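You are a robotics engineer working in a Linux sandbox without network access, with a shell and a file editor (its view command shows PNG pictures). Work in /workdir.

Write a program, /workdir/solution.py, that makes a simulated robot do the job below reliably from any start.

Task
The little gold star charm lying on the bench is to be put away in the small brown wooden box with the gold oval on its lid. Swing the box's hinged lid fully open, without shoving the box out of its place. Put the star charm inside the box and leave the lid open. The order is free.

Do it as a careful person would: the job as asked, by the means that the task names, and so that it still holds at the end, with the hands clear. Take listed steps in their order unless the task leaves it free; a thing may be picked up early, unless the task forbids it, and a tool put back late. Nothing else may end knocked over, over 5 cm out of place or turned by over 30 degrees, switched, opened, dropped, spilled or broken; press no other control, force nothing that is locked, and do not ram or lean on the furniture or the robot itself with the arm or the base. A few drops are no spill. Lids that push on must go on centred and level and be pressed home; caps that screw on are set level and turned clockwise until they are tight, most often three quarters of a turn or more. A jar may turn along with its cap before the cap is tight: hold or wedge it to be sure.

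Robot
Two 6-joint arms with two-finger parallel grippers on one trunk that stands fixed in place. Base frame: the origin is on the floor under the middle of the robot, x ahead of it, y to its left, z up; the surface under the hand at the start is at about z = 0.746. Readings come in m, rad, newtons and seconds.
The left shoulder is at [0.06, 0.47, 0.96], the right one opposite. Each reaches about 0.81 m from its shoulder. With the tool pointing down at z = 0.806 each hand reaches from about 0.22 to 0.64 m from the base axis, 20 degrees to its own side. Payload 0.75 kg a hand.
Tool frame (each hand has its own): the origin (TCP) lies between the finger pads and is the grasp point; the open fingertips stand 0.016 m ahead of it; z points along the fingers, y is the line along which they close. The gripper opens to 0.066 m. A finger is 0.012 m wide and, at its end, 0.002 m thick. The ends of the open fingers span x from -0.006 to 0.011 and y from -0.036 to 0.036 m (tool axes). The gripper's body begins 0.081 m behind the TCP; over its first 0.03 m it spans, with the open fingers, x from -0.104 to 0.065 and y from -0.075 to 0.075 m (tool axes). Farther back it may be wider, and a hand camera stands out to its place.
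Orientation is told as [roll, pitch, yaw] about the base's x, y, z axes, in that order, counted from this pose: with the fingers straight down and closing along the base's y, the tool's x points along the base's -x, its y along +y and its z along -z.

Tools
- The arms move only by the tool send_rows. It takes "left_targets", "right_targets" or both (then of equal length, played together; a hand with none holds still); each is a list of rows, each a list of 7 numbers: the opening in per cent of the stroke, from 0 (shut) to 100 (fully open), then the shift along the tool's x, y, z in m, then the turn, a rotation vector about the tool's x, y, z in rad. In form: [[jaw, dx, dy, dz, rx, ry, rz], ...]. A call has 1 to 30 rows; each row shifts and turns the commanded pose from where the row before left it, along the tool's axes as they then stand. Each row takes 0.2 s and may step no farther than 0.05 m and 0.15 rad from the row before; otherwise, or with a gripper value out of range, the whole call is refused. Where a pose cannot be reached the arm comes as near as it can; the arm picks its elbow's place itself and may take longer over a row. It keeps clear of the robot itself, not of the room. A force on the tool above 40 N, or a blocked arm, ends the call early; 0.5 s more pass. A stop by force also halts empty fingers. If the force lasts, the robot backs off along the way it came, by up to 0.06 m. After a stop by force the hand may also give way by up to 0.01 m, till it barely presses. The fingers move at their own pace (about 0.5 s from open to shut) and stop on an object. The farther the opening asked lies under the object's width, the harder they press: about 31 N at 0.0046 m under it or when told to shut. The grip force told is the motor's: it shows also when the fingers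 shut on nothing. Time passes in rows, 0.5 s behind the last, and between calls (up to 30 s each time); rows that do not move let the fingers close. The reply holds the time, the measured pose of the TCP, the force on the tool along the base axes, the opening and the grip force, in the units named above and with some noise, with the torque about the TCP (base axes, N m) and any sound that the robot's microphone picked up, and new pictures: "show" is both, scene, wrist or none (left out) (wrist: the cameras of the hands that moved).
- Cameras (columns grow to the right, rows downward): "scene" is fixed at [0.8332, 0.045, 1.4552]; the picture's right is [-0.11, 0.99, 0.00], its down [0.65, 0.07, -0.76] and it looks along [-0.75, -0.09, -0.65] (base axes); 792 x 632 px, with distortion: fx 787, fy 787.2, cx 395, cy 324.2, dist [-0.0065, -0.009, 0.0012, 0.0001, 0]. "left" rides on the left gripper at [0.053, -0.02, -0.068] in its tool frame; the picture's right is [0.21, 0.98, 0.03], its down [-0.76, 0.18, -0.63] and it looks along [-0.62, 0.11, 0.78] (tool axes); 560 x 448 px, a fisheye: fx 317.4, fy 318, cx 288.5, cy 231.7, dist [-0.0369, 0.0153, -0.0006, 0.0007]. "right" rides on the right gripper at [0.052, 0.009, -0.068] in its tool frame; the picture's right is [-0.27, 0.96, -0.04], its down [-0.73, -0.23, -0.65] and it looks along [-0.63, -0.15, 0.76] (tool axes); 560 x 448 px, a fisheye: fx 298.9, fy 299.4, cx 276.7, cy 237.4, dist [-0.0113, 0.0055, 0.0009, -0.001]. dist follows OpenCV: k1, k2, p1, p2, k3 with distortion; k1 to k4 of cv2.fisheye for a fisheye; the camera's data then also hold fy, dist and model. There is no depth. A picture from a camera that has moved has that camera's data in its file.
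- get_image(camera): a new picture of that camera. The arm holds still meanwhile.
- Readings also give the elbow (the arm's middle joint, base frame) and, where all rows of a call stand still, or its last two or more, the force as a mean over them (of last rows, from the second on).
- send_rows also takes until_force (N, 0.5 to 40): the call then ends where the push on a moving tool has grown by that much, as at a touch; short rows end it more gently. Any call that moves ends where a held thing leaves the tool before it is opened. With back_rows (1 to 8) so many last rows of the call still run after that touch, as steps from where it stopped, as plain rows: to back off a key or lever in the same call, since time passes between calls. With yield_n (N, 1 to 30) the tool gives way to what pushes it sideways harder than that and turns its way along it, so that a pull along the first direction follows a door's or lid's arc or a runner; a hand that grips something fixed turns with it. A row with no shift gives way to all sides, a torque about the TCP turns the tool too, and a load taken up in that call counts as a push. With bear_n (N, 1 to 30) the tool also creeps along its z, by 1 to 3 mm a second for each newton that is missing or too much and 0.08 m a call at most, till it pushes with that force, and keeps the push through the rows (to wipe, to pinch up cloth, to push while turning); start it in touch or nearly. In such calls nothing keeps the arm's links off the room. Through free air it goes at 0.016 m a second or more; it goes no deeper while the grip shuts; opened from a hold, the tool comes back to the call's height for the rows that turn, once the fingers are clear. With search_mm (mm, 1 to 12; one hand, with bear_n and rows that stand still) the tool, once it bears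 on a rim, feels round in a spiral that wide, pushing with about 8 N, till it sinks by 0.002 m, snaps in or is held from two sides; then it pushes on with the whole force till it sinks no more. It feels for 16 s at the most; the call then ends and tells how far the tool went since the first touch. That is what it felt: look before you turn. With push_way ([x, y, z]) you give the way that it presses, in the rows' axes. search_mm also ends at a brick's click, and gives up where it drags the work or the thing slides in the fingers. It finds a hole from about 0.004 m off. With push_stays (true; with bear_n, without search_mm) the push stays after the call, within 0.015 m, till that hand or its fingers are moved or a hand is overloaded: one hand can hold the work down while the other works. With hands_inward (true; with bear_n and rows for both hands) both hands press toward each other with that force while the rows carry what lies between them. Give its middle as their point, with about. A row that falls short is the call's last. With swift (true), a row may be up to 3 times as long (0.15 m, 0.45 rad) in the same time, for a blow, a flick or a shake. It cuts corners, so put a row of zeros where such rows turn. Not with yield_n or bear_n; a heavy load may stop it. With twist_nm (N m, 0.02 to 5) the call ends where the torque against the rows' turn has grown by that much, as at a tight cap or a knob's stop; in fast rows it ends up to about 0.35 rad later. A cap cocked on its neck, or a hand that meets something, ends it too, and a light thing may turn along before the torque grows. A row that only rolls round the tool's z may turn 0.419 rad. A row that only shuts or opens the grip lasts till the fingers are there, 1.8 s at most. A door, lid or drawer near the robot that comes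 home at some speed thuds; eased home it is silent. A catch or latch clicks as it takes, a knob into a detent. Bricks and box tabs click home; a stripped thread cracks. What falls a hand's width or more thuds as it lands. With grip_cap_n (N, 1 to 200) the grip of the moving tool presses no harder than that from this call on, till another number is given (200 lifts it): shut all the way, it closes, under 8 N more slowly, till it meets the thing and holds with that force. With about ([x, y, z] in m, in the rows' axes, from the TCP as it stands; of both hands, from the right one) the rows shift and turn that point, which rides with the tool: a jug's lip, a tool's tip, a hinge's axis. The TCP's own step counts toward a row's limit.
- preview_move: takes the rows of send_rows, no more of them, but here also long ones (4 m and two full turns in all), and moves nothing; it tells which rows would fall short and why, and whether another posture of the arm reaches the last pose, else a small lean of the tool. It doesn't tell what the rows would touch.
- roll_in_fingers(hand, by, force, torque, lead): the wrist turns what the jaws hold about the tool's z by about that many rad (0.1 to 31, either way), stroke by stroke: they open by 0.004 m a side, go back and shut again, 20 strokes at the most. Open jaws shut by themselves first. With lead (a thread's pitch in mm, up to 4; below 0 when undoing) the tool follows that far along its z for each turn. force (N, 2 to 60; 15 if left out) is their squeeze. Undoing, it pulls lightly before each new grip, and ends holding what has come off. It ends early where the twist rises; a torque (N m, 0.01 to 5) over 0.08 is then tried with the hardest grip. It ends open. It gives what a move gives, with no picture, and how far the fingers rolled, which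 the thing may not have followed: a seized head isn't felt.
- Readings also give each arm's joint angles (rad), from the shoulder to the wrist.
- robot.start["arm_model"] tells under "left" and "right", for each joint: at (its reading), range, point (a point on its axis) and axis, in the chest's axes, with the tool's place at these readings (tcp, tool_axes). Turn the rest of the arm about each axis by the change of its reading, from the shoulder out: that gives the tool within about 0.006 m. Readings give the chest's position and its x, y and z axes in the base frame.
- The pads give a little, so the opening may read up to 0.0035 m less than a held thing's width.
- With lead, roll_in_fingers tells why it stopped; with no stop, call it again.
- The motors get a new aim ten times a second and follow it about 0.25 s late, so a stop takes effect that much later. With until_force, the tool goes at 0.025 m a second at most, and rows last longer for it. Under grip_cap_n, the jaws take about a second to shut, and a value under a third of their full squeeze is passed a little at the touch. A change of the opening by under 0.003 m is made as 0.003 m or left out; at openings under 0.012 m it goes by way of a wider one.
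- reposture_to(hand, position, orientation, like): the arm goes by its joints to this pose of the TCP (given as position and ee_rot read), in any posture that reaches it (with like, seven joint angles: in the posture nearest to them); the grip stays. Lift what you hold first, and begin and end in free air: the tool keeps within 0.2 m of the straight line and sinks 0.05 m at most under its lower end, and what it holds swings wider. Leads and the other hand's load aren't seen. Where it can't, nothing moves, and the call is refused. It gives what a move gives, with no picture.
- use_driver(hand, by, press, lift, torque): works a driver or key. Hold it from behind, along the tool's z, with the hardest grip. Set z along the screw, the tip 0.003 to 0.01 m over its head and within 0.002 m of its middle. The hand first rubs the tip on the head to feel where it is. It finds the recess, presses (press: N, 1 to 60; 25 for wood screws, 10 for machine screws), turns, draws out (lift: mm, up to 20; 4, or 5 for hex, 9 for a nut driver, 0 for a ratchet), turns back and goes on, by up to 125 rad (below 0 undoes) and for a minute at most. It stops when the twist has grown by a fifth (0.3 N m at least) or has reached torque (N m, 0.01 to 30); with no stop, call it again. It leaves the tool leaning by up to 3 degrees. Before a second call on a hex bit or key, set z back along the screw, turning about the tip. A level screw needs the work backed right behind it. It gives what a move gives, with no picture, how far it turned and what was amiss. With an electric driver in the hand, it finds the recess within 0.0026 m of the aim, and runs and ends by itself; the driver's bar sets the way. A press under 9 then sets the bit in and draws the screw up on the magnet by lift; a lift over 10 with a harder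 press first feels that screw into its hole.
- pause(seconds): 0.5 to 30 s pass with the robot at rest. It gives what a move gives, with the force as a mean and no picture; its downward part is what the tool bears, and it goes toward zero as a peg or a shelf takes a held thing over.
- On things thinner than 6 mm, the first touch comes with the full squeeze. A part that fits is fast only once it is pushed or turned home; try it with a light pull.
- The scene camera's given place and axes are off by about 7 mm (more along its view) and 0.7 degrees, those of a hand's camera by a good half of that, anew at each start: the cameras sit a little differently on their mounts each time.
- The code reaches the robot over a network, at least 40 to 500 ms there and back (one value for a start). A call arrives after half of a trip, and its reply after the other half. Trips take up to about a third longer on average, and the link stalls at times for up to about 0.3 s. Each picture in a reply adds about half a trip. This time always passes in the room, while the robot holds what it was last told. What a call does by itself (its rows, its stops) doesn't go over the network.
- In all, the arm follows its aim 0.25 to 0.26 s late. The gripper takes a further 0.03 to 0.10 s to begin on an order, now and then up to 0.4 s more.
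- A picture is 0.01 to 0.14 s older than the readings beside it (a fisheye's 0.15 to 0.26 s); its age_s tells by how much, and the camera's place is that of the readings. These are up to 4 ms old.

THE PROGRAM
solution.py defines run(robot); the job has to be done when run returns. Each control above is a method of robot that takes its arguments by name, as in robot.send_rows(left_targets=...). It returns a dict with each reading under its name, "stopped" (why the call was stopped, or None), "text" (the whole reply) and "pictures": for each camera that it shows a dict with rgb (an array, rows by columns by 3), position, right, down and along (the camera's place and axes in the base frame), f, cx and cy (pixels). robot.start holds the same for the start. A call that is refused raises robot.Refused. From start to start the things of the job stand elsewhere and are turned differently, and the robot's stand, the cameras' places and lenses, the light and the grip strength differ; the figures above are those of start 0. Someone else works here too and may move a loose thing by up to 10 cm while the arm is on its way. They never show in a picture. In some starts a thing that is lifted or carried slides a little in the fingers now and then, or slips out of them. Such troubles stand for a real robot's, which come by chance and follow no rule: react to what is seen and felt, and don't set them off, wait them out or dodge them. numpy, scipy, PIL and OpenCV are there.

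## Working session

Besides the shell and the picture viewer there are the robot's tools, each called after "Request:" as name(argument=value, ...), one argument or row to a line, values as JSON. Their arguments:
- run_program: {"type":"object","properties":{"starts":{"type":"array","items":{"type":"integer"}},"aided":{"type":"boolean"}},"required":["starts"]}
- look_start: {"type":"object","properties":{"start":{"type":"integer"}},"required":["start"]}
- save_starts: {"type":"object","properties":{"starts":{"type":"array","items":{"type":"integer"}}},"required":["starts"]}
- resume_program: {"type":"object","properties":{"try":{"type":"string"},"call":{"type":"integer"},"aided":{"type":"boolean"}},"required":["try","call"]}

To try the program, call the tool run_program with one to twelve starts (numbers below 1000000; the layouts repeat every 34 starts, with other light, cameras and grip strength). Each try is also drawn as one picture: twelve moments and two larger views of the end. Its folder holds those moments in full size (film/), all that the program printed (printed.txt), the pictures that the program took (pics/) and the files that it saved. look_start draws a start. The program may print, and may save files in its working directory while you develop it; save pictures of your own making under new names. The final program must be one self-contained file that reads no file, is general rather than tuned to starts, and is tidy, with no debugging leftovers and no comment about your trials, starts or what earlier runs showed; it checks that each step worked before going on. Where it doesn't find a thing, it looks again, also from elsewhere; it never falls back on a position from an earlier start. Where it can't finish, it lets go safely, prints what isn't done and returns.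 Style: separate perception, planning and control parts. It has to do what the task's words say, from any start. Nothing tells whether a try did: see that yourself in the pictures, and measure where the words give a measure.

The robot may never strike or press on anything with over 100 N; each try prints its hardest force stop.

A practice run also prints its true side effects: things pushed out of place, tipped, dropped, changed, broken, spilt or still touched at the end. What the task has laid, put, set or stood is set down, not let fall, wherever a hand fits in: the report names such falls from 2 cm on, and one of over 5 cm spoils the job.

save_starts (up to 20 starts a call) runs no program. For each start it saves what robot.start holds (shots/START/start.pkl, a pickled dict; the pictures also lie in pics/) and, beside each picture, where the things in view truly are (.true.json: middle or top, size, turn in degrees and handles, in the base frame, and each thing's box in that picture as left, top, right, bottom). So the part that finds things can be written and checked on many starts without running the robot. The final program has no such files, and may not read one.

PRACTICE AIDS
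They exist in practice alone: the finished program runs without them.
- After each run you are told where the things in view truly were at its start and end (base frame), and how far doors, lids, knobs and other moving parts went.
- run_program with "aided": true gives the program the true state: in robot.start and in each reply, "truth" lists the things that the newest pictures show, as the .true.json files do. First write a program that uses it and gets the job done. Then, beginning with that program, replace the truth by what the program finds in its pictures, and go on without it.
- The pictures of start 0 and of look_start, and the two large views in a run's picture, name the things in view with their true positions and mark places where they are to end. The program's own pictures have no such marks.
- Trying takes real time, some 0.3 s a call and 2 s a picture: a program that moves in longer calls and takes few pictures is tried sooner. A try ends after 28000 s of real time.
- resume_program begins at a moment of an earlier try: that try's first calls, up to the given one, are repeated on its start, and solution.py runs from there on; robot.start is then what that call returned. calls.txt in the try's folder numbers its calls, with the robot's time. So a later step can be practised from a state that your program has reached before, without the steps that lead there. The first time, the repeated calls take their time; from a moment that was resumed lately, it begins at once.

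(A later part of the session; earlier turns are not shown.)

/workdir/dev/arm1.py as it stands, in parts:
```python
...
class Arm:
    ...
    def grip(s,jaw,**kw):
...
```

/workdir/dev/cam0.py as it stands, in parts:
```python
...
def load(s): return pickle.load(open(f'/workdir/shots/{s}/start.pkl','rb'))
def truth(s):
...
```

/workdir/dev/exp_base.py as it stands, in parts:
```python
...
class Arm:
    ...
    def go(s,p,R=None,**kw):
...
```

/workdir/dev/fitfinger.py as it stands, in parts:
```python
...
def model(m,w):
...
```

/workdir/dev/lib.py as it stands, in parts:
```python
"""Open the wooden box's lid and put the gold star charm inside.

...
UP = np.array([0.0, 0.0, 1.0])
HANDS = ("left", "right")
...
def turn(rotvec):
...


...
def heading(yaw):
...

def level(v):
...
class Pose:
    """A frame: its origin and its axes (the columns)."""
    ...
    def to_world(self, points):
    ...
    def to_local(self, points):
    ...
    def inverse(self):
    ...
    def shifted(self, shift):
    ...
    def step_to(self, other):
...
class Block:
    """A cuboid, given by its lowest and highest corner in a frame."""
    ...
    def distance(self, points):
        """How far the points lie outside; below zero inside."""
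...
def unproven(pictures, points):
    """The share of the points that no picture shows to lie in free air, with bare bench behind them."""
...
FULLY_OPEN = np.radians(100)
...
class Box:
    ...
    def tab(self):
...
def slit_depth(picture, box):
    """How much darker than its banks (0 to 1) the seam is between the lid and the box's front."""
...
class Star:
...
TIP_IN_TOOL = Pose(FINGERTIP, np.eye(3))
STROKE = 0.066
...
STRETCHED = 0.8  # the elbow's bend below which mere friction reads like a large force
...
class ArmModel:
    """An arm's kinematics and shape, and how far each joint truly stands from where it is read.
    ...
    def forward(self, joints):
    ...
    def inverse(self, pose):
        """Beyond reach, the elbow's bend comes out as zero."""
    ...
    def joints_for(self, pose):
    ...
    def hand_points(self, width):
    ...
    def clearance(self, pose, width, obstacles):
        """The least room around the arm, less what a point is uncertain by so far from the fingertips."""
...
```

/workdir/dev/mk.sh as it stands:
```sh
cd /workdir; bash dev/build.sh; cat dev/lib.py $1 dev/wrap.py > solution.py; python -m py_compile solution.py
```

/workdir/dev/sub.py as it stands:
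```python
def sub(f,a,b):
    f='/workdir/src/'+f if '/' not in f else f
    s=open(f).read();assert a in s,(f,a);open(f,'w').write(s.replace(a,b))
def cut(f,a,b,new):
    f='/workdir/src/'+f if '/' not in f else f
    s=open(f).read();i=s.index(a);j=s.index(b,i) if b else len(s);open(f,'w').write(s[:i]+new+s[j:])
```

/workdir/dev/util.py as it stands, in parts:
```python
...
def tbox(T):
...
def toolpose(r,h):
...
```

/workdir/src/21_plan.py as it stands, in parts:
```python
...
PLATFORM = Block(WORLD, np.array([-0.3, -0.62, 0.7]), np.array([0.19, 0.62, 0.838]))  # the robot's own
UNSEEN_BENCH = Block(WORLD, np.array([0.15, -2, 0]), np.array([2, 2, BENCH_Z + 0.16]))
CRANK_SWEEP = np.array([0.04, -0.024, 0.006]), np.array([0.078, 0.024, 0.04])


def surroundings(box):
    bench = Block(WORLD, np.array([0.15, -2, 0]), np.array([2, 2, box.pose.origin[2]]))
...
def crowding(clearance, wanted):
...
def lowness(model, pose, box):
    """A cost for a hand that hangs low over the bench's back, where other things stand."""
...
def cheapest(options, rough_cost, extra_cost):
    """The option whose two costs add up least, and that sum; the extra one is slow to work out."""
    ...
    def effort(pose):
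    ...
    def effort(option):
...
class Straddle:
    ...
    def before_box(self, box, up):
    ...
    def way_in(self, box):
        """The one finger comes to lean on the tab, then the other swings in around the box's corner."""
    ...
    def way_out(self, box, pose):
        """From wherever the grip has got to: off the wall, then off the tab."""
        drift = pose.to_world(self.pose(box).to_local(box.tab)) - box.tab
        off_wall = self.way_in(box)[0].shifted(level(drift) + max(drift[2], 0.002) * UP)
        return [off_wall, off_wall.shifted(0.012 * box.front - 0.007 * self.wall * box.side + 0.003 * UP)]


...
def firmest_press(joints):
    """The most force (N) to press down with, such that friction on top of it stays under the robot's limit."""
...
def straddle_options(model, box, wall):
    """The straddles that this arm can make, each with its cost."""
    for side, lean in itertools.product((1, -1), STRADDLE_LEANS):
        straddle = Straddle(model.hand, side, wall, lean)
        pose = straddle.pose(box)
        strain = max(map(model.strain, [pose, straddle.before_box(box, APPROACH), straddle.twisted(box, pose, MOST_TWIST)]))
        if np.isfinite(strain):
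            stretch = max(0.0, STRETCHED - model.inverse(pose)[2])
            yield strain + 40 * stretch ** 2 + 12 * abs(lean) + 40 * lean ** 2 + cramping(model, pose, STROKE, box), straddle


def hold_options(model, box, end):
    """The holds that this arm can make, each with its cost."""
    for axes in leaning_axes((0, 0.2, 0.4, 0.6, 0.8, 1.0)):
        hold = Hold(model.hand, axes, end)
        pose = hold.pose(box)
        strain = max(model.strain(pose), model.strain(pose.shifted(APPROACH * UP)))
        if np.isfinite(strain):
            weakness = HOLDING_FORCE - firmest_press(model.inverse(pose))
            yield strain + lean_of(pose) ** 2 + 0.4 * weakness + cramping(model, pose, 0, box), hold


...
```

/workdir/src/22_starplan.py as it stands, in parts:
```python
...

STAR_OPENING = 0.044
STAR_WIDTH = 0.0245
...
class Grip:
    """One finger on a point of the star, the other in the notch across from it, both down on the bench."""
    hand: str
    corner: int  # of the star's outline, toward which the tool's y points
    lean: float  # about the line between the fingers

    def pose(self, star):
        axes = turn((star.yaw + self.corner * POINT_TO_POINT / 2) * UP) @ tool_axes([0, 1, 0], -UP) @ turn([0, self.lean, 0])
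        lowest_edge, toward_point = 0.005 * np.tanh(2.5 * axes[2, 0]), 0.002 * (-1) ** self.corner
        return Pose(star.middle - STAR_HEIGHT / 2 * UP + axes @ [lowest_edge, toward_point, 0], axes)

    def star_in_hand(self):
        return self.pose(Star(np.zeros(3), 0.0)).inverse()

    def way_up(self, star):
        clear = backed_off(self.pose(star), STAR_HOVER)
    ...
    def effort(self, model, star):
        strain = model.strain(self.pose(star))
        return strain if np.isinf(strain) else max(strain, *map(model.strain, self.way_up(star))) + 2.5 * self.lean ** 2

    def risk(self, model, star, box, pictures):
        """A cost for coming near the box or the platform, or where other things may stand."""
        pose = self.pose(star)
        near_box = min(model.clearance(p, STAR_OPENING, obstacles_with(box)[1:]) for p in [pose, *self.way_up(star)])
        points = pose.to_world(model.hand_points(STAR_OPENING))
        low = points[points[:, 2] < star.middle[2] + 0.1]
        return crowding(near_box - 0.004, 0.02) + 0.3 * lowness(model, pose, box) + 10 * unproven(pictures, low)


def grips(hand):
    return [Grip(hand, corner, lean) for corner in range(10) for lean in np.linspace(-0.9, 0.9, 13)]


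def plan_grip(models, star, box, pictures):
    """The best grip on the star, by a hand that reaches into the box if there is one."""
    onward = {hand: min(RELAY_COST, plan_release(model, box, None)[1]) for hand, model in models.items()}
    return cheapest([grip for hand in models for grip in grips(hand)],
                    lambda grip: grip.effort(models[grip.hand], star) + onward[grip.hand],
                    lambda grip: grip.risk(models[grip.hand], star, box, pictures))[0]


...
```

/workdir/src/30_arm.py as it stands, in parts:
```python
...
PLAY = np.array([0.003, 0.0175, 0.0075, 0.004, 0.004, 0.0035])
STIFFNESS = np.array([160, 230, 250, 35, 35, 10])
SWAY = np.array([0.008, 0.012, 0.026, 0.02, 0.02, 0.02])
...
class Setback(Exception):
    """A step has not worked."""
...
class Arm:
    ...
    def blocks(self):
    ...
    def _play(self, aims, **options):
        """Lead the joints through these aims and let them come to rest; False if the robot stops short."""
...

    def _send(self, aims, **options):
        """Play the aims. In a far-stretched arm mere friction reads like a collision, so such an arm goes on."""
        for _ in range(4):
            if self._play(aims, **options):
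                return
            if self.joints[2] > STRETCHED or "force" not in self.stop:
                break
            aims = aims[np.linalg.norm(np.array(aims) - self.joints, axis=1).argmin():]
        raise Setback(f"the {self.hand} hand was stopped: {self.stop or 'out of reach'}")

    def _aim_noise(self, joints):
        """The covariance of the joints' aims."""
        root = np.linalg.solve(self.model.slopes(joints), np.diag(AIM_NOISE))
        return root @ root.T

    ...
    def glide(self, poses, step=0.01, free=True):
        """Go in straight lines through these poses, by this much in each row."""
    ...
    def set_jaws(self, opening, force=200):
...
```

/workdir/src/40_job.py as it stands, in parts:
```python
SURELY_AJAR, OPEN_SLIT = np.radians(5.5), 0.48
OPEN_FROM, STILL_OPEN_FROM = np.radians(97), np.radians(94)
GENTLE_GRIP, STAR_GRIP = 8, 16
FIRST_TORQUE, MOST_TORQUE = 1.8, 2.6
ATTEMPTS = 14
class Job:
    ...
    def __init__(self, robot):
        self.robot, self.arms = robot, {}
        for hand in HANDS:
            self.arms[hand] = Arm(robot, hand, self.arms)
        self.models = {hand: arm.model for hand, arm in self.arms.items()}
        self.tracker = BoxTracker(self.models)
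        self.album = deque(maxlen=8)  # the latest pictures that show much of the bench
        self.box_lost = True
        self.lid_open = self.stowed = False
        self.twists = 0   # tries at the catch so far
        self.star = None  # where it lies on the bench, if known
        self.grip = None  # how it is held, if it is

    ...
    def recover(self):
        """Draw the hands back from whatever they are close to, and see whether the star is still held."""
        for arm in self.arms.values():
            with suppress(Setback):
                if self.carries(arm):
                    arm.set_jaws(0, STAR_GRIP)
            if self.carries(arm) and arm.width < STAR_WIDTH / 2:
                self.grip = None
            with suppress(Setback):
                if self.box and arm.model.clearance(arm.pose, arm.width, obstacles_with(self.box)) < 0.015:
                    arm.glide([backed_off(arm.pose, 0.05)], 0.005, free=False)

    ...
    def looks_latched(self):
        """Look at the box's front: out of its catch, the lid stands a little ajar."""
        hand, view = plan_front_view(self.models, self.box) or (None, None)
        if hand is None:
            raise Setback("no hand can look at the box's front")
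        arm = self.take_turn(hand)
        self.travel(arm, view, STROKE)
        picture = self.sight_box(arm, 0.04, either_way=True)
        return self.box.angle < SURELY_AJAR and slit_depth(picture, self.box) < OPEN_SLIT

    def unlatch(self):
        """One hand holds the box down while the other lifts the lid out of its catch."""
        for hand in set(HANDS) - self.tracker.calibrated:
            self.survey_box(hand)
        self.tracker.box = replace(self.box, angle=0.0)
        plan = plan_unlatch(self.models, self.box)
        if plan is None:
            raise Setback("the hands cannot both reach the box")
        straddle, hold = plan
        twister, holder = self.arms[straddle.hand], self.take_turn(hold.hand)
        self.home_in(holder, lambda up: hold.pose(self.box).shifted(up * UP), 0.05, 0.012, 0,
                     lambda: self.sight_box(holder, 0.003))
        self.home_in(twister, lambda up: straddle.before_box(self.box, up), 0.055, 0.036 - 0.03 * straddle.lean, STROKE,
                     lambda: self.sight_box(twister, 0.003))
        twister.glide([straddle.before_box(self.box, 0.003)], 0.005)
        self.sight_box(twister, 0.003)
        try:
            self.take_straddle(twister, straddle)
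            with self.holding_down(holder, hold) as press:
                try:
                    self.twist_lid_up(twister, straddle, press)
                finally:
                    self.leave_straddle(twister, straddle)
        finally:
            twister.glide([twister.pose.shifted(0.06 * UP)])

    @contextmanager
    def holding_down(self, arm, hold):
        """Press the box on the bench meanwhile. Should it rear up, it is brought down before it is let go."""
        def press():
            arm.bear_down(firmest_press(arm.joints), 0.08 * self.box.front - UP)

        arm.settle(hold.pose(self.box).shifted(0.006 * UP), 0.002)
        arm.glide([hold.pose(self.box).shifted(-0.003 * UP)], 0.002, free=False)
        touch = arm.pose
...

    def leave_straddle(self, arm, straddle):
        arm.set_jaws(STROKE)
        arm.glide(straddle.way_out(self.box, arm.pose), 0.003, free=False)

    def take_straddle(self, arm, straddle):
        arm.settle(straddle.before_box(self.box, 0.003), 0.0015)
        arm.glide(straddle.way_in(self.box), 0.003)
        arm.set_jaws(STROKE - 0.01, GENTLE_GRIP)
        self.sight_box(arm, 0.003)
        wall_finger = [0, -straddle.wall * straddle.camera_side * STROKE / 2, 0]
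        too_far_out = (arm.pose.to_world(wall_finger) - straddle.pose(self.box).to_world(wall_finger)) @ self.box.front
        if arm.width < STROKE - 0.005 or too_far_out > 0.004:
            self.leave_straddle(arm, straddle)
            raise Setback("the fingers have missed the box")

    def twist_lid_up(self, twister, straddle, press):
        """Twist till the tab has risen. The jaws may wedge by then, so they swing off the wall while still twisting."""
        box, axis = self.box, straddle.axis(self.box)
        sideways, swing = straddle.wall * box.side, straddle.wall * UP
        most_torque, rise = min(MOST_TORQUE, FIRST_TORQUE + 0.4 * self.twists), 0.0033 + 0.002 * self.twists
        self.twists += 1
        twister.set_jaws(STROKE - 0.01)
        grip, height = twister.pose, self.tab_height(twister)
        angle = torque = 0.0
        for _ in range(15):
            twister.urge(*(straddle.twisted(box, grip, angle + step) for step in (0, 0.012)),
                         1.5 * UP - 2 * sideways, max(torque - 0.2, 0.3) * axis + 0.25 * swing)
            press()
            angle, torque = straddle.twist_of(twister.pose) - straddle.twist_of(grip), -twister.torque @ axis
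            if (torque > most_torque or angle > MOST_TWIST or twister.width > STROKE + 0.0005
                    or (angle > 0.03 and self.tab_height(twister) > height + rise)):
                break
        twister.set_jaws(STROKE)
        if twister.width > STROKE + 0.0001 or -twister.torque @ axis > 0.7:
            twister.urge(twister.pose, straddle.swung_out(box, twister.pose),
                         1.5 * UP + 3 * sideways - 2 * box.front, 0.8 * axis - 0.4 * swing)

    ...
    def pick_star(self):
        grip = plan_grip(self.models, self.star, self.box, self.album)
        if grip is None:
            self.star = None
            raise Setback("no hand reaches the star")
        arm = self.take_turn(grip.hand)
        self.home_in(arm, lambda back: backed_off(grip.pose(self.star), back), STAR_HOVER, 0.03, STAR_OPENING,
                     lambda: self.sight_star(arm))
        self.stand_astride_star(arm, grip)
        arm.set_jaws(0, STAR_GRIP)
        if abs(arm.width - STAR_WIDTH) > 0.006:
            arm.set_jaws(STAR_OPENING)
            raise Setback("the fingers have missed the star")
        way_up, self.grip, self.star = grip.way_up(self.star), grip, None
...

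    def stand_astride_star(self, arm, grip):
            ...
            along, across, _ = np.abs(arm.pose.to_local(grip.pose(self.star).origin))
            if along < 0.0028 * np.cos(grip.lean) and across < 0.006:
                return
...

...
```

```bash
cd /workdir; python dev/tw.py runs/037_start14 140 158; for r in 027 030 031 032; do echo $r $(grep -o 'lid [-0-9.]* box \[0' runs/${r}_start14/out.txt | awk '{print $2}' | sort -n | tail -1); done; python dev/tw.py runs/032_start14 | grep -v -e glide -e bear_d | head -14;  python dev/tw.py runs/037_start2 | grep -v -e glide -e bear_d | head -18; python dev/tw.py runs/037_start6 | grep -v -e glide -e bear_d | head -12;  python dev/tw.py runs/037_start10 | grep -v -e glide -e bear_d | head -12
```

```text
141 glide< w64.3 g9 - F 1 12 -1 T -0.6 H -7 0 4 lid -0.0 box 7 -6 0 132 t0 
142 glide< w64.3 g9 - F 0 11 -1 T -0.6 H 11 0 -8 lid -0.0 box 7 -6 0 132 t0 
143 glide< w64.3 g9 - F 0 10 -1 T -0.5 H 6 -1 12 lid -0.0 box 7 -6 0 132 t0 
144 bear_d w64.3 g9 - F 0 11 -1 T -0.4 H -1 0 17 lid -0.0 box 7 -6 0 132 t0 
145 bear_d w64.3 g9 - F -1 11 -2 T -0.3 H 13 0 23 lid -0.0 box 7 -6 0 132 t0 
146 set_ja w63.8 g33 p 0.3 -0.0 0.2 r -0.0 -0.1 -0.0 F 0 0 -1 T -0.3 H 12 0 24 lid -0.0 box 7 -6 0 132 t0 
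148 urge<t w63.8 g33 p 0.4 -0.3 -0.1 r -0.6 -0.2 -0.2 F 4 -32 0 T 1.7 H 12 -1 23 lid 0.1 box 7 -6 0 132 t0 
149 urge<t w64.3 g33 p 1.3 -4.4 -1.1 r -2.3 -0.1 -1.0 F 2 -33 -1 T 2.3 H 4 -1 24 lid 0.1 box 7 -8 0 131 t0 
151 urge<t w65.8 g33 p 1.9 -8.7 -0.8 r -5.0 0.0 -1.2 F 3 -32 0 T 2.4 H 3 -2 25 lid 0.1 box 8 -10 0 130 t0 
153 urge<t w66.8 g33 p 2.2 -8.9 0.7 r -7.7 -0.1 -1.1 F 4 -36 0 T 4.4 H 4 -2 26 lid 1.7 box 8 -10 0 130 t0 
154 set_ja w66.8 g3 p 2.2 -9.0 0.8 r -7.8 -0.1 -1.1 F 3 -34 1 T 4.5 H 5 -2 25 lid 1.9 box 8 -10 0 130 t0 
155 urge<t w66.0 g0 p 5.4 -10.4 5.7 r -8.2 1.5 -10.6 F 0 26 3 T 0.2 H 8 -2 22 lid 1.2 box 9 -11 3 130 t4 
156 set_ja w66.0 g0 - F 0 -4 0 T -0.0 H -1 0 0 lid 1.2 box 9 -10 2 131 t2 STOP
157 urge<h w66.0 g0 - F 0 -4 0 T 0.0 H -18 -2 19 lid -0.0 box 9 -10 0 131 t0 
158 relax< w66.0 g0 - F 0 -5 0 T -0.1 H 0 0 2 lid -0.0 box 9 -10 0 131 t0 
027 0.1
030 -0.0
031 0.0
032 1.2
58 set_ja w64.3 g9 p 0.0 0.0 0.0 r 0.0 0.0 0.0 F 3 -23 1 T -0.2 H 19 0 -5 lid 0.0 box -1 1 0 135 t0 
65 set_ja w63.8 g32 p -0.0 -0.5 0.6 r -0.2 -0.2 0.0 F 3 -30 0 T 0.7 H 20 1 25 lid 0.0 box -1 1 0 135 t0 
66 twist w64.0 g32 p -0.1 -0.9 0.3 r -0.8 -0.1 -0.0 F 3 -32 0 T 1.9 H 19 1 25 lid 0.2 box -1 1 0 135 t0 
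67 twist w65.3 g33 p 1.8 -8.8 -0.4 r -3.9 -0.3 -2.3 F 5 -27 -1 T 2.4 H 6 -1 24 lid 0.1 box 0 -4 0 132 t0 
68 twist w66.3 g32 p 1.7 -10.0 0.8 r -6.7 -0.5 -2.6 F 4 -33 0 T 3.2 H 5 -2 26 lid 1.1 box 0 -4 0 132 t0 
69 set_ja w66.5 g2 p 1.7 -10.1 0.9 r -6.9 -0.5 -2.6 F 5 -33 -1 T 2.8 H 4 -1 26 lid 1.2 box 0 -4 0 132 t0 
71 relax w66.0 g0 - F -1 34 1 T -0.3 H 4 0 0 lid -0.0 box 0 -4 0 132 t0 
33 set_ja w65.5 g8 p 0.0 0.0 0.0 r 0.0 0.0 0.0 F 13 0 4 T 0.3 H -1 2 6 lid 0.0 box 0 0 0 -38 t0 
40 set_ja w65.0 g32 p -0.8 0.5 0.3 r -0.1 0.1 0.2 F 16 0 1 T 0.5 H -2 4 24 lid 0.0 box -1 1 0 -38 t0 
42 urge<t w65.0 g32 p -1.4 0.7 0.4 r -0.7 -0.0 0.6 F -6 0 -6 T 1.3 H -2 3 26 lid 0.2 box -1 1 0 -37 t0 
43 urge<t w65.3 g32 p -1.3 0.6 0.2 r -1.4 -0.0 0.6 F 0 3 -9 T 1.1 H -2 3 26 lid 0.5 box -1 1 0 -37 t0 
44 urge<t w65.5 g33 p -1.2 0.4 0.6 r -2.2 -0.1 0.5 F -5 3 -6 T 0.6 H -2 3 26 lid 1.1 box -1 1 0 -37 t0 
46 urge<t w65.5 g32 p -1.2 0.3 0.9 r -2.5 -0.1 0.5 F -11 1 -4 T 0.8 H -3 3 26 lid 1.3 box -1 1 0 -37 t0 
48 urge<t w65.8 g33 p -1.4 0.3 1.0 r -3.3 -0.2 0.4 F -10 2 -1 T 0.6 H -2 2 27 lid 1.9 box -1 1 0 -37 t0 
50 urge<t w65.8 g33 p -1.4 0.3 1.4 r -4.0 -0.1 0.5 F -4 1 -4 T 0.9 H -2 3 27 lid 2.4 box -1 1 0 -37 t0 
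52 urge<t w66.1 g33 p -1.1 -0.1 1.4 r -4.6 -0.2 0.4 F -4 1 -4 T 1.2 H -3 3 27 lid 2.9 box -1 1 0 -37 t0 
54 urge<t w66.1 g32 p -1.2 -0.1 1.7 r -5.2 -0.2 0.4 F -8 1 -5 T 1.7 H -3 3 27 lid 3.3 box -1 1 0 -37 t0 
56 urge<t w66.4 g33 p -1.2 -0.0 2.5 r -6.0 -0.1 0.3 F -9 1 -4 T 2.8 H -3 3 28 lid 3.9 box -1 1 0 -37 t0 
57 set_ja w66.4 g1 p -1.2 -0.2 2.6 r -6.1 -0.1 0.3 F -12 2 -2 T 2.0 H -4 3 27 lid 4.0 box -1 1 0 -37 t0 
58 urge<t w65.8 g0 p 2.9 1.8 0.4 r -8.0 0.5 -11.9 F -13 0 -7 T 0.1 H -3 3 26 lid 2.4 box -4 2 0 -34 t0 
59 set_ja w65.8 g0 p 2.9 1.8 0.4 r -8.0 0.5 -11.9 F -12 0 -8 T 0.0 H -3 4 25 lid 2.4 box -4 2 0 -34 t0 
61 urge<h w66.1 g0 - F -17 -2 -6 T 0.0 H -3 -4 14 lid 2.5 box -4 2 0 -34 t0 
62 relax< w66.1 g0 - F -16 -2 -5 T 0.0 H 0 1 0 lid 2.6 box -4 2 0 -34 t0 
34 set_ja w65.1 g6 p 0.0 0.0 0.0 r 0.0 0.0 0.0 F 10 -1 -2 T -0.1 H -3 3 5 lid -0.0 box 0 0 0 46 t0 
41 set_ja w64.3 g31 p 0.4 0.4 0.3 r 0.1 -0.2 0.6 F 16 -1 -4 T 0.2 H -13 20 16 lid -0.0 box 0 0 0 46 t0 
43 urge<t w64.3 g31 p 0.4 0.7 0.1 r -0.0 -0.2 0.6 F 11 2 0 T 1.2 H -13 19 17 lid 0.1 box 0 0 0 46 t0 
44 urge<t w64.5 g32 p 0.3 0.3 -0.1 r -0.9 -0.2 0.7 F 4 4 0 T 1.4 H -11 18 16 lid 0.3 box 0 0 0 46 t0 
45 urge<t w64.7 g32 p 0.3 0.1 -0.0 r -1.7 -0.1 0.6 F 1 3 0 T 1.4 H -12 19 18 lid 0.7 box 0 0 0 46 t0 
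47 urge<t w65.1 g33 p 0.4 -0.4 0.8 r -3.2 -0.1 0.7 F 0 5 0 T 0.6 H -13 18 17 lid 2.0 box 0 0 0 46 t0 
49 urge<t w65.1 g33 p 0.0 -0.5 1.4 r -3.7 -0.0 0.7 F -2 2 -2 T 0.9 H -13 17 17 lid 2.4 box 0 0 0 47 t0 
51 set_ja w65.9 g0 p 0.0 -0.8 1.4 r -4.2 -0.1 1.2 F 7 2 -5 T 0.4 H -12 18 16 lid 2.5 box 0 0 0 47 t0 
52 set_ja w65.9 g0 p 0.0 -0.8 1.4 r -4.2 -0.1 1.3 F 7 3 -6 T 0.4 H -12 17 18 lid 2.5 box 0 0 0 47 t0 
54 relax< w65.9 g0 - F -19 2 3 T -0.0 H -7 13 0 lid 2.6 box 0 0 0 47 t0 
37 set_ja w64.8 g6 p 0.0 0.0 0.0 r 0.0 0.0 0.0 F -14 -17 0 T -0.3 H -2 2 6 lid -0.0 box 0 1 0 -67 t0 
43 set_ja w64.3 g29 p -0.3 0.3 -0.1 r -0.0 -0.1 -0.0 F -13 -17 -1 T 0.2 H -3 2 24 lid 0.0 box 0 1 0 -67 t0 
45 urge<t w64.5 g30 p -0.4 -0.0 0.1 r -0.8 0.0 0.0 F -18 -22 0 T 1.2 H -3 3 25 lid 0.5 box 0 1 0 -67 t0 
46 urge<t w64.8 g31 p -1.9 -1.3 2.4 r -2.9 0.1 -1.1 F -16 -17 -3 T 1.0 H 0 -3 22 lid 2.4 box -1 0 1 -67 t1 
48 set_ja w65.9 g0 p -1.5 -2.0 2.2 r -3.3 0.1 -1.3 F -7 -4 -4 T 0.5 H 1 -4 21 lid 2.6 box 0 0 0 -67 t1 
49 set_ja w65.9 g0 p -1.4 -2.2 2.1 r -3.4 0.0 -1.4 F -6 -6 -6 T 0.5 H 1 -4 22 lid 2.6 box 0 0 0 -67 t1 
51 relax< w65.9 g0 - F -22 -26 -7 T -0.3 H -4 4 2 lid 3.2 box 0 1 0 -67 t0 
```

```bash
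cd /workdir; cat > dev/kp.py <<'EOF'
from util import *
rows=[];H=[]
for d in sorted(glob.glob('runs/03[2-9]_*')):
  D=pickle.load(open(d+'/log.pkl','rb'));L=D['log']
  M={h:ArmModel(D['start'],h,np.zeros(3)) for h in HANDS}
  for i,e in enumerate(L):
    if 'aim' not in e or e['r']['stopped']: continue
    h=e['h'];r=e['r'];m=M[h];q=e['q']
    tw='twist_lid' in e['tag'] and 'bear' not in e['tag'] and r[h+'_width']>.06;ho='bear_down' in e['tag']
    if not(tw or ho): continue
    T=lambda q:m.forward(q)@TIP_IN_TOOL.inverse();t0=T(q)
    J=np.array([t0.step_to(T(q+s))/1e-5 for s in 1e-5*np.eye(6)])
    (rows if tw else H).append((d[5:],i+1,J,e['aim']-q,-np.array(r[h+'_force']),-np.array(r[h+'_wrist_torque'])))
for j in (3,4,5):
    X=np.array([(r[3][j],r[2][j,3:]@r[5]) for r in rows]);k=np.abs(X[:,1])>(1.2 if j<5 else .3)
    print(j,k.sum(),[(round(a*1e3),round(float(b),1)) for a,b in X[k]][:26])
# F = pinv(Jv^T)(K lead - Jw T)
for name,R in (('hold',H),('twist',rows),('all',H+rows)):
    A=np.vstack([np.linalg.pinv(r[2][:,:3])*r[3] for r in R])[:,:5];b=np.concatenate([r[4]+np.linalg.pinv(r[2][:,:3])@(r[2][:,3:]@r[5]) for r in R])
    x,res,*_=np.linalg.lstsq(A,b,rcond=None);s=np.sqrt(res/len(b));print(name,len(R),x,s,s*np.sqrt(np.diag(np.linalg.inv(A.T@A))))
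EOF
python dev/kp.py
```

```text
3 12 [(13, 1.3), (40, 3.1), (36, 3.2), (-5, 1.5), (-32, -1.4), (-41, -1.3), (23, 1.2), (30, 2.0), (26, 1.6), (-37, -1.3), (-43, -1.5), (-47, -1.4)]
4 29 [(-24, -1.4), (-27, -1.4), (-27, -1.6), (-27, -2.1), (-23, -1.8), (16, 1.2), (18, 1.2), (20, 1.4), (23, 1.9), (22, 1.9), (-23, -1.5), (-19, -2.0), (-36, -3.8), (-34, -2.7), (-31, -1.2), (-33, -1.9), (-40, -3.6), (-39, -3.3), (13, 1.6), (-20, -1.3), (-28, -1.3), (-38, -1.9), (-19, -1.9), (-34, -2.3), (-29, -1.7), (-43, -2.3)]
5 30 [(-12, -0.4), (-14, -0.4), (-14, -0.4), (69, 1.1), (-23, -0.3), (17, 0.4), (-37, -0.5), (-31, -0.4), (-102, -1.7), (35, 0.6), (39, 0.7), (135, 1.9), (-9, -0.4), (-12, -0.3), (-11, -0.3), (-13, -0.4), (-7, -0.3), (-16, -0.4), (-14, -0.4), (-16, -0.4), (-15, -0.4), (-8, -0.4), (-9, -0.4), (23, 0.5), (5, 0.3), (16, 0.5)]
hold 45 [350.37 220.19 310.78 268.77 208.21] [5.34] [138.82   8.51  23.13  95.13  24.31]
twist 91 [  89.28   35.2   350.82   90.52 -120.89] [6.75] [75.26 12.15 49.41 55.19 16.61]
all 136 [148.95 145.49 316.64  14.94   3.03] [7.68] [72.18  8.94 19.63 50.51 14.7 ]
```

```bash
cd /workdir; cat > dev/fs.py <<'EOF'
from util import *
R=[]
for d in sorted(glob.glob('runs/03[2-9]_*')):
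  D=pickle.load(open(d+'/log.pkl','rb'));L=D['log']
  M={h:ArmModel(D['start'],h,np.zeros(3)) for h in HANDS};prev=D['start']
  for i,e in enumerate(L):
    if e['call']!='send_rows': continue
    h='left' if 'left_targets' in e['kw'] else 'right';r=e['r'];m=M[h]
    p=toolpose(prev,h);B=[m.inverse(p@TIP_IN_TOOL)[2]]
    for row in e['kw'][h+'_targets']:
        p=p@Pose(np.array(row[1:4]),turn(row[4:]));B.append(m.inverse(p@TIP_IN_TOOL)[2])
    B=np.array(B);stop='force' in (r['stopped'] or '');prev=r
    low=np.minimum(B[1:],B[:-1])<0.85
    if low.any(): R.append((min(B[0],m.inverse(toolpose(r,h)@TIP_IN_TOOL)[2]),np.abs(np.diff(B))[low].max(),stop,np.linalg.norm(r[h+'_force']),m.inverse(toolpose(r,h)@TIP_IN_TOOL)[2]))
R=np.array(R)
for lo,hi in ((0,.4),(.4,.47),(.47,.54),(.54,.6),(.6,.7),(.7,.85)):
    k=(R[:,0]>=lo)&(R[:,0]<hi);e=(R[:,4]>=lo)&(R[:,4]<hi)
    print(lo,hi,[f"{int(R[k&(R[:,1]>=a)&(R[:,1]<b),2].sum())}/{(k&(R[:,1]>=a)&(R[:,1]<b)).sum()}" for a,b in ((0,.02),(.02,.04),(.04,.07),(.07,1))],np.percentile(R[e,3],[75,95]))
EOF
python dev/fs.py
```

```text
0 0.4 ['22/38', '8/32', '2/28', '2/7'] [32.07 36.16]
0.4 0.47 ['12/41', '2/22', '0/15', '0/1'] [32.36 36.72]
0.47 0.54 ['0/18', '0/19', '0/12', '0/0'] [33.29 37.53]
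0.54 0.6 ['1/40', '0/13', '0/11', '0/0'] [35.2  38.58]
0.6 0.7 ['0/39', '0/40', '0/7', '0/0'] [27.97 34.17]
0.7 0.85 ['0/175', '0/110', '0/14', '0/2'] [25.6  31.23]
```

```bash
cd /workdir/dev; cat > ed.py <<'EOF'
from sub import *
sub('30_arm.py','[160, 230, 250, 35, 35, 10]','[200, 225, 300, 65, 80, 15]')
cut('30_arm.py','    def _send','    def _aim_noise','''    def _send(self, aims, **options):
        """Play the aims. Go on after a stop for mere friction, in a stretched arm, or for a thing that is let go."""
        for _ in range(5):
            if self._play(aims, **options):
                return
            if not ("force" in self.stop and self.joints[2] < STRETCHED or "left the tool" in self.stop and self.opening):
                break
            aims = aims[np.linalg.norm(np.array(aims) - self.joints, axis=1).argmin():]
        raise Setback(f"the {self.hand} hand was stopped: {self.stop or 'out of reach'}")

''')
sub('21_plan.py','''        return [off_wall, off_wall.shifted(0.012 * box.front - 0.007 * self.wall * box.side + 0.003 * UP)]''',
'''        away = 0.012 * box.front - 0.007 * self.wall * box.side
        return [off_wall, off_wall.shifted(away + 0.003 * UP), self.before_box(box, 0.055).shifted(level(drift) + away / 3)]''')
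sub('21_plan.py','off the wall, then off the tab.','off the wall, off the tab, and up.')
sub('21_plan.py','''            stretch = max(0.0, STRETCHED - model.inverse(pose)[2])
            yield strain + 40 * stretch ** 2''','''            stretch = max(0.0, STRETCHED - model.joints_for(pose)[2])
            yield strain + 100 * stretch ** 2''')
sub('21_plan.py','firmest_press(model.inverse(pose))','firmest_press(model.joints_for(pose))')
cut('40_job.py','''        try:
            self.take_straddle''','    @contextmanager','''        self.take_straddle(twister, straddle)
        with self.holding_down(holder, hold) as press:
            self.twist_lid_up(twister, straddle, press)
            self.leave_straddle()

''')
cut('40_job.py','    def leave_straddle','    def take_straddle','''    def leave_straddle(self):
        straddle, self.straddle = self.straddle, None
        arm = self.arms[straddle.hand]
        arm.set_jaws(STROKE)
        arm.glide(straddle.way_out(self.box, arm.pose), 0.004, free=False)

''')
sub('40_job.py','''            self.leave_straddle(arm, straddle)
''','')
sub('40_job.py','''        arm.glide(straddle.way_in(self.box), 0.003)
''','''        self.straddle = straddle
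        arm.glide(straddle.way_in(self.box), 0.003)
''')
sub('40_job.py','''        self.star = None  # where''','''        self.straddle = None  # the one that a hand is in
        self.star = None  # where''')
sub('40_job.py','''still held."""
''','''still held."""
        with suppress(Setback):
            if self.straddle:
                self.leave_straddle()
''')
sub('40_job.py','FIRST_TORQUE, MOST_TORQUE = 1.8, 2.6','FIRST_TORQUE, MOST_TORQUE = 2.2, 3.0')
sub('40_job.py','''        self.twists += 1
''','''        lift = min(4.0, 2.0 + self.twists) * UP
        self.twists += 1
''')
sub('40_job.py','1.5 * UP - 2 * sideways, max(torque - 0.2, 0.3) * axis + 0.25 * swing)','lift - 2 * sideways, np.clip(torque - 0.2, 0.2, most_torque - 0.6) * axis + 0.3 * swing)')
sub('40_job.py','1.5 * UP + 3 * sideways - 2 * box.front, 0.8 * axis - 0.4 * swing)','1.5 * UP + 3 * sideways - 2 * box.front, 1.0 * axis - 0.5 * swing)')
sub('40_job.py','0.08 * self.box.front - UP','0.1 * self.box.front - UP')
sub('40_job.py','SURELY_AJAR, OPEN_SLIT = np.radians(5.5), 0.48','SURELY_AJAR = np.radians(5.5)\nCATCH_ANGLE, CATCH_SLIT = np.radians(1.8), 0.47  # midway between how a latched and a freed lid look')
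sub('40_job.py','self.box.angle < SURELY_AJAR and slit_depth(picture, self.box) < OPEN_SLIT','self.box.angle / CATCH_ANGLE + 2 * slit_depth(picture, self.box) / CATCH_SLIT < 3')
# star grips
sub('21_plan.py','''CRANK_SWEEP = np.array([0.04, -0.024, 0.006]), np.array([0.078, 0.024, 0.04])
''','''CRANK_SWEEP = np.array([0.04, -0.024, 0.006]), np.array([0.078, 0.024, 0.04])
CRANK = [(np.array([0.04, -0.005, 0.024]), np.array([0.059, 0.022, 0.035])),  # its axle and arm, and its knob
         (np.array([0.052, 0.011, 0.018]), np.array([0.078, 0.024, 0.036]))]
''')
cut('22_starplan.py','    def risk','def plan_grip','''    def risk(self, model, star, box, pictures):
        """A cost for coming near the box, its crank or the platform, or where other things may stand."""
        pose = self.pose(star)
        solid = [PLATFORM, *box.blocks().values(), *(Block(box.pose, *part) for part in CRANK)]
        room = min(model.clearance(p, self.opening, solid) for p in [pose, *self.way_up(star)])
        points = pose.to_world(model.hand_points(self.opening))
        low = points[points[:, 2] < star.middle[2] + 0.1]
        in_sweep = Block(box.pose, *CRANK_SWEEP).distance(low).min() < 0.004
        return crowding(room - 0.003, 0.02) + 2 * in_sweep + 0.3 * lowness(model, pose, box) + 10 * unproven(pictures, low)


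def grips(hand):
    return [Grip(hand, *how) for how in itertools.product(range(10), np.linspace(-0.9, 0.9, 13), STAR_OPENINGS)]


''')
sub('22_starplan.py','STAR_OPENING = 0.044','STAR_OPENINGS = (0.044, 0.034)')
sub('22_starplan.py','''between the fingers

''','''between the fingers
    opening: float

''')
sub('22_starplan.py','''        return strain if np.isinf(strain) else max(strain, *map(model.strain, self.way_up(star))) + 2.5 * self.lean ** 2
''','''        if np.isinf(strain):
            return strain
        return max(strain, *map(model.strain, self.way_up(star))) + 2.5 * self.lean ** 2 + 80 * (STAR_OPENINGS[0] - self.opening)
''')
sub('40_job.py','STAR_OPENING','grip.opening')
sub('40_job.py','across < 0.006','across < 0.3 * (grip.opening - STAR_WIDTH)')
EOF
python ed.py; bash mk.sh
cat > s8.py <<'EOF'
from util import *
from multiprocessing import Pool
st=load(0);M={h:ArmModel(st,h,np.array([.052,0,-.068])) for h in HANDS}
print({truth(s)['music box crank']['now'] for s in range(20) if 'music box crank' in truth(s)})
lib.unproven=lambda *a:0.0
rng=np.random.default_rng(1);C=[]
while len(C)<160:
    s=rng.integers(20);T=truth(s);box=replace(tbox(T),angle=FULLY_OPEN)
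    if 'star charm' not in T: continue
    p=np.array(T['star charm']['centre'])+rng.uniform(.04,.1)*heading(rng.uniform(0,7));d=min(o.distance(p+.025*UP) for o in [box.blocks()['body'],*[Block(box.pose,*c) for c in CRANK]])
    if d>.025 and p[0]>.215: C.append((s,box,Star(p,rng.uniform(0,2)),d))
def f(c):
    _,box,star,d=c
    return cheapest([g for h in M for g in grips(h)],lambda g:g.effort(M[g.hand],star),lambda g:g.risk(M[g.hand],star,box,[]))
with Pool() as p: R=p.map(f,C)
for c,(g,k) in zip(C,R):
    if k>5: print(c[0],c[2].middle[:2],c[1].pose.to_local(c[2].middle)[:2]*1e3//1,round(c[3]*1e3),round(k,1))
EOF
time python s8.py
```

```text
{0.5}
19 [0.22 0.04] [-88. 113.] 70 inf
13 [ 0.25 -0.09] [ -69. -130.] 74 inf
4 [ 0.23 -0.08] [-97. -67.] 55 inf
19 [0.22 0.07] [-58. 105.] 48 inf
19 [0.34 0.09] [-70. -20.] 27 5.7
16 [0.5 0. ] [-140.   29.] 97 5.5
14 [ 0.36 -0.06] [-88.   3.] 45 5.9
real	0m19.189s
user	0m34.577s
sys	0m0.086s
```

Request:
run_program(
  starts=[14,2,1],
  aided=true,
)

```text
start 14: the program ran to its end; ended at 382 s after 208 calls; force stops 0; side effects: none; picture: runs/038_start14/film.png
truly, at the start (base frame, m): music box lid middle [0.422, 0.0, 0.811], turned to -0.0 degrees (shut 0.0, open 100.0); star charm middle [0.314, -0.091, 0.746], turned -92.0 degrees; music box middle [0.422, 0.0, 0.774], turned 134.0 degrees; music box crank middle [0.455, 0.055, 0.773], turned to 0.5 degrees (shut 0.0, open 360.0); brush washer key middle [0.561, -0.152, 0.771], slid to -0.0 (shut 0.0, open 0.002); nail drill bit middle [0.45, 0.205, 0.754], turned to 0.0 degrees (shut 0.0, open 360.0); nail drill switch middle [0.448, 0.296, 0.773], slid to 0.0 (shut 0.0, open 0.008); nail drill middle [0.448, 0.293, 0.756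], turned -89.0 degrees; brush washer mat middle [0.616, -0.193, 0.776], turned to -0.0 degrees (shut 0.0, open 360.0); brush washer middle [0.604, -0.184, 0.781], turned -126.0 degrees; water jug middle [0.575, -0.339, 0.806], turned -109.0 degrees; bangle middle [0.526, 0.068, 0.751], turned -126.0 degrees; ring middle [0.545, 0.125, 0.75], turned -126.0 degrees; make-up brush middle [0.585, -0.06, 0.753], turned 1.0 degrees; ring dish middle [0.536, 0.081, 0.749], turned -126.0 degrees; make-up brush middle [0.598, -0.1, 0.753], turned -10.0 degrees
truly, at the end (base frame, m): music box lid middle [0.387, -0.039, 0.849], turned to 99.4 degrees (shut 0.0, open 100.0); star charm middle [0.268, -0.132, 0.746], turned -94.0 degrees; music box middle [0.425, -0.002, 0.774], turned 134.0 degrees; bag sealer arm middle [0.448, -0.586, 0.809], turned to -0.0 degrees (shut 0.0, open 18.0); packing board middle [0.37, -0.586, 0.793], turned -88.0 degrees; gel brush middle [0.583, 0.438, 0.823], turned -89.0 degrees; gel brush middle [0.583, 0.412, 0.823], turned -89.0 degrees; nail drill switch middle [0.448, 0.296, 0.773], slid to 0.0 (shut 0.0, open 0.008); loose nail tip middle [0.496, 0.403, 0.745], turned 36.0 degrees; emery board middle [0.493, 0.503, 0.745], turned -86.0 degrees; nail drill middle [0.448, 0.293, 0.756], turned -89.0 degrees; water jug middle [0.575, -0.339, 0.806], turned -109.0 degrees; gel brush pot middle [0.583, 0.425, 0.786], turned -89.0 degrees; bag sealer middle [0.448, -0.604, 0.769], turned -89.0 degrees; loose nail tip middle [0.532, 0.394, 0.745], turned -69.0 degrees; emery board middle [0.527, 0.519, 0.745], turned -96.0 degrees
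truly, parts that move: music box lid turns from 0 (shut) to 100 (open) degrees: -0 at the start, -0 to 99.4 on the way, 99.4 at the end; music box crank turns from 0 (shut) to 360 (open) degrees: 0.5 at the start, 0.5 to 8.4 on the way, 8.4 at the end; brush washer key slides from 0 (shut) to 2 (open) mm: -0 at the start, -0 to -0 on the way, -0 at the end; nail drill bit turns from 0 (shut) to 360 (open) degrees: 0 at the start, 0 to 0 on the way, 0 at the end; nail drill switch slides from 0 (shut) to 8 (open) mm: 0 at the start, 0 to 0 on the way, 0 at the end; brush washer mat turns from 0 (shut) to 360 (open) degrees: -0 at the start, -0 to -0 on the way, -0 at the end; bag sealer arm turns from 0 (shut) to 18 (open) degrees: -0 at the start, -0 to -0 on the way, -0 at the end; ultrasonic cleaner key slides from 0 (shut) to 2 (open) mm: -0 at the start, -0 to -0 on the way, -0 at the end
Setback: the right hand was stopped: stopped in row 26 (right hand): the held thing left the tool; the commanded pose is now the measured one.
The lid is open and the star lies in the box.

start 2: the program ran to its end; ended at 314 s after 145 calls; force stops 0; side effects: none; picture: runs/038_start2/film.png
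truly, at the start (base frame, m): music box lid middle [0.349, -0.005, 0.819], turned to -0.0 degrees (shut 0.0, open 100.0); star charm middle [0.335, -0.085, 0.754], turned -44.0 degrees; music box middle [0.349, -0.004, 0.782], turned -38.0 degrees; music box crank middle [0.324, -0.064, 0.781], turned to 0.5 degrees (shut 0.0, open 360.0); brush washer key middle [0.503, -0.152, 0.779], slid to -0.0 (shut 0.0, open 0.002); ring middle [0.506, 0.121, 0.758], turned -90.0 degrees; nail drill bit middle [0.493, 0.186, 0.763], turned to 0.0 degrees (shut 0.0, open 360.0); bangle middle [0.524, 0.062, 0.76], turned -90.0 degrees; ring dish middle [0.524, 0.08, 0.757], turned -90.0 degrees; nail drill switch middle [0.481, 0.277, 0.781], slid to 0.0 (shut 0.0, open 0.008); ring middle [0.544, 0.12, 0.759], turned -90.0 degrees; make-up brush middle [0.517, -0.087, 0.761], turned -5.0 degrees; nail drill middle [0.481, 0.273, 0.764], turned -83.0 degrees; make-up brush middle [0.52, -0.057, 0.761], turned -5.0 degrees; brush washer mat middle [0.565, -0.18, 0.785], turned to -0.0 degrees (shut 0.0, open 360.0); make-up brush middle [0.522, -0.027, 0.761], turned -5.0 degrees
truly, at the end (base frame, m): music box lid middle [0.385, 0.041, 0.857], turned to 100.0 degrees (shut 0.0, open 100.0); star charm middle [0.339, 0.028, 0.782], turned 14.0 degrees; music box middle [0.353, -0.002, 0.782], turned -36.0 degrees; bag sealer arm middle [0.326, -0.565, 0.818], turned to -0.0 degrees (shut 0.0, open 18.0); gel brush middle [0.572, 0.439, 0.831], turned -95.0 degrees; gel brush middle [0.57, 0.412, 0.831], turned -95.0 degrees; packing board middle [0.248, -0.556, 0.801], turned -95.0 degrees; water jug middle [0.514, -0.319, 0.814], turned -157.0 degrees; loose nail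 tip middle [0.482, 0.413, 0.754], turned 30.0 degrees; tin of wax middle [0.518, -0.489, 0.768], turned -95.0 degrees; bag sealer middle [0.324, -0.582, 0.777], turned -95.0 degrees; tin of wax middle [0.524, -0.414, 0.768], turned -95.0 degrees; emery board middle [0.49, 0.512, 0.753], turned -92.0 degrees; gel brush pot middle [0.571, 0.425, 0.794], turned -95.0 degrees; loose nail tip middle [0.516, 0.4, 0.754], turned -75.0 degrees; nail drill switch middle [0.481, 0.277, 0.781], slid to 0.0 (shut 0.0, open 0.008)
truly, parts that move: music box lid turns from 0 (shut) to 100 (open) degrees: -0 at the start, -0 to 100 on the way, 100 at the end; music box crank turns from 0 (shut) to 360 (open) degrees: 0.5 at the start, 0.5 to 3 on the way, 3 at the end; brush washer key slides from 0 (shut) to 2 (open) mm: -0 at the start, -0 to -0 on the way, -0 at the end; nail drill bit turns from 0 (shut) to 360 (open) degrees: 0 at the start, 0 to 0 on the way, 0 at the end; nail drill switch slides from 0 (shut) to 8 (open) mm: 0 at the start, 0 to 0 on the way, 0 at the end; brush washer mat turns from 0 (shut) to 360 (open) degrees: -0 at the start, -0 to -0 on the way, -0 at the end; ultrasonic cleaner key slides from 0 (shut) to 2 (open) mm: -0 at the start, -0 to -0 on the way, -0 at the end; bag sealer arm turns from 0 (shut) to 18 (open) degrees: -0 at the start, -0 to -0 on the way, -0 at the end
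The lid is open and the star lies in the box.

start 1: the program ran to its end; ended at 287 s after 150 calls; force stops 0; side effects: none; picture: runs/038_start1/film.png
truly, at the start (base frame, m): music box lid middle [0.329, 0.004, 0.822], turned to -0.0 degrees (shut 0.0, open 100.0); star charm middle [0.398, -0.161, 0.757], turned 63.0 degrees; music box middle [0.329, 0.004, 0.785], turned 98.0 degrees; music box crank middle [0.388, 0.03, 0.784], turned to 0.5 degrees (shut 0.0, open 360.0); nail drill bit middle [0.364, 0.264, 0.766], turned to 0.0 degrees (shut 0.0, open 360.0); ring middle [0.463, 0.177, 0.761], turned -68.0 degrees; bangle middle [0.5, 0.131, 0.763], turned -68.0 degrees; ring dish middle [0.494, 0.147, 0.76], turned -68.0 degrees; ring middle [0.497, 0.191, 0.762], turned -68.0 degrees; felt cleaning pad middle [0.505, 0.252, 0.768]; nail drill switch middle [0.384, 0.354, 0.784], slid to 0.0 (shut 0.0, open 0.008); make-up brush middle [0.51, 0.031, 0.764], turned 4.0 degrees; nail drill middle [0.383, 0.35, 0.767], turned -102.0 degrees; make-up brush middle [0.513, 0.002, 0.764], turned 4.0 degrees; nail polish cap middle [0.523, 0.341, 0.809], turned -64.0 degrees; brush washer key middle [0.477, -0.147, 0.782], slid to -0.0 (shut 0.0, open 0.002)
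truly, at the end (base frame, m): music box lid middle [0.275, -0.004, 0.86], turned to 99.1 degrees (shut 0.0, open 100.0); star charm middle [0.318, -0.032, 0.787], turned 163.0 degrees; music box middle [0.328, 0.003, 0.785], turned 97.0 degrees; gel brush middle [0.489, 0.473, 0.834], turned -86.0 degrees; gel brush middle [0.487, 0.499, 0.834], turned -86.0 degrees; bag sealer arm middle [0.4, -0.53, 0.821], turned to -0.0 degrees (shut 0.0, open 18.0); nail polish cap middle [0.518, 0.413, 0.809], turned -110.0 degrees; gel brush pot middle [0.488, 0.486, 0.797], turned -86.0 degrees; nail polish cap middle [0.521, 0.377, 0.809], turned -83.0 degrees; nail polish cap middle [0.523, 0.341, 0.809], turned -64.0 degrees; nail drill middle [0.383, 0.35, 0.767], turned -102.0 degrees; water jug middle [0.488, -0.301, 0.817], turned -79.0 degrees; nail polish bottle middle [0.518, 0.413, 0.778], turned -110.0 degrees; packing board middle [0.322, -0.533, 0.766], turned -86.0 degrees; bag sealer middle [0.402, -0.548, 0.78], turned -86.0 degrees; nail polish bottle middle [0.521, 0.377, 0.778], turned -83.0 degrees
truly, parts that move: music box lid turns from 0 (shut) to 100 (open) degrees: -0 at the start, -0 to 99.1 on the way, 99.1 at the end; music box crank turns from 0 (shut) to 360 (open) degrees: 0.5 at the start, 0.5 to 29.4 on the way, 29.4 at the end; nail drill bit turns from 0 (shut) to 360 (open) degrees: 0 at the start, 0 to 0 on the way, 0 at the end; nail drill switch slides from 0 (shut) to 8 (open) mm: 0 at the start, 0 to 0 on the way, 0 at the end; brush washer key slides from 0 (shut) to 2 (open) mm: -0 at the start, -0 to -0 on the way, -0 at the end; bag sealer arm turns from 0 (shut) to 18 (open) degrees: -0 at the start, -0 to -0 on the way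, -0 at the end; brush washer mat turns from 0 (shut) to 360 (open) degrees: -0 at the start, -0 to -0 on the way, -0 at the end; ultrasonic cleaner key slides from 0 (shut) to 2 (open) mm: -0 at the start, -0 to -0 on the way, -0 at the end
Setback: the left hand was stopped: stopped in row 9 (left hand): the held thing left the tool; the commanded pose is now the measured one.
The lid is open and the star lies in the box.
```

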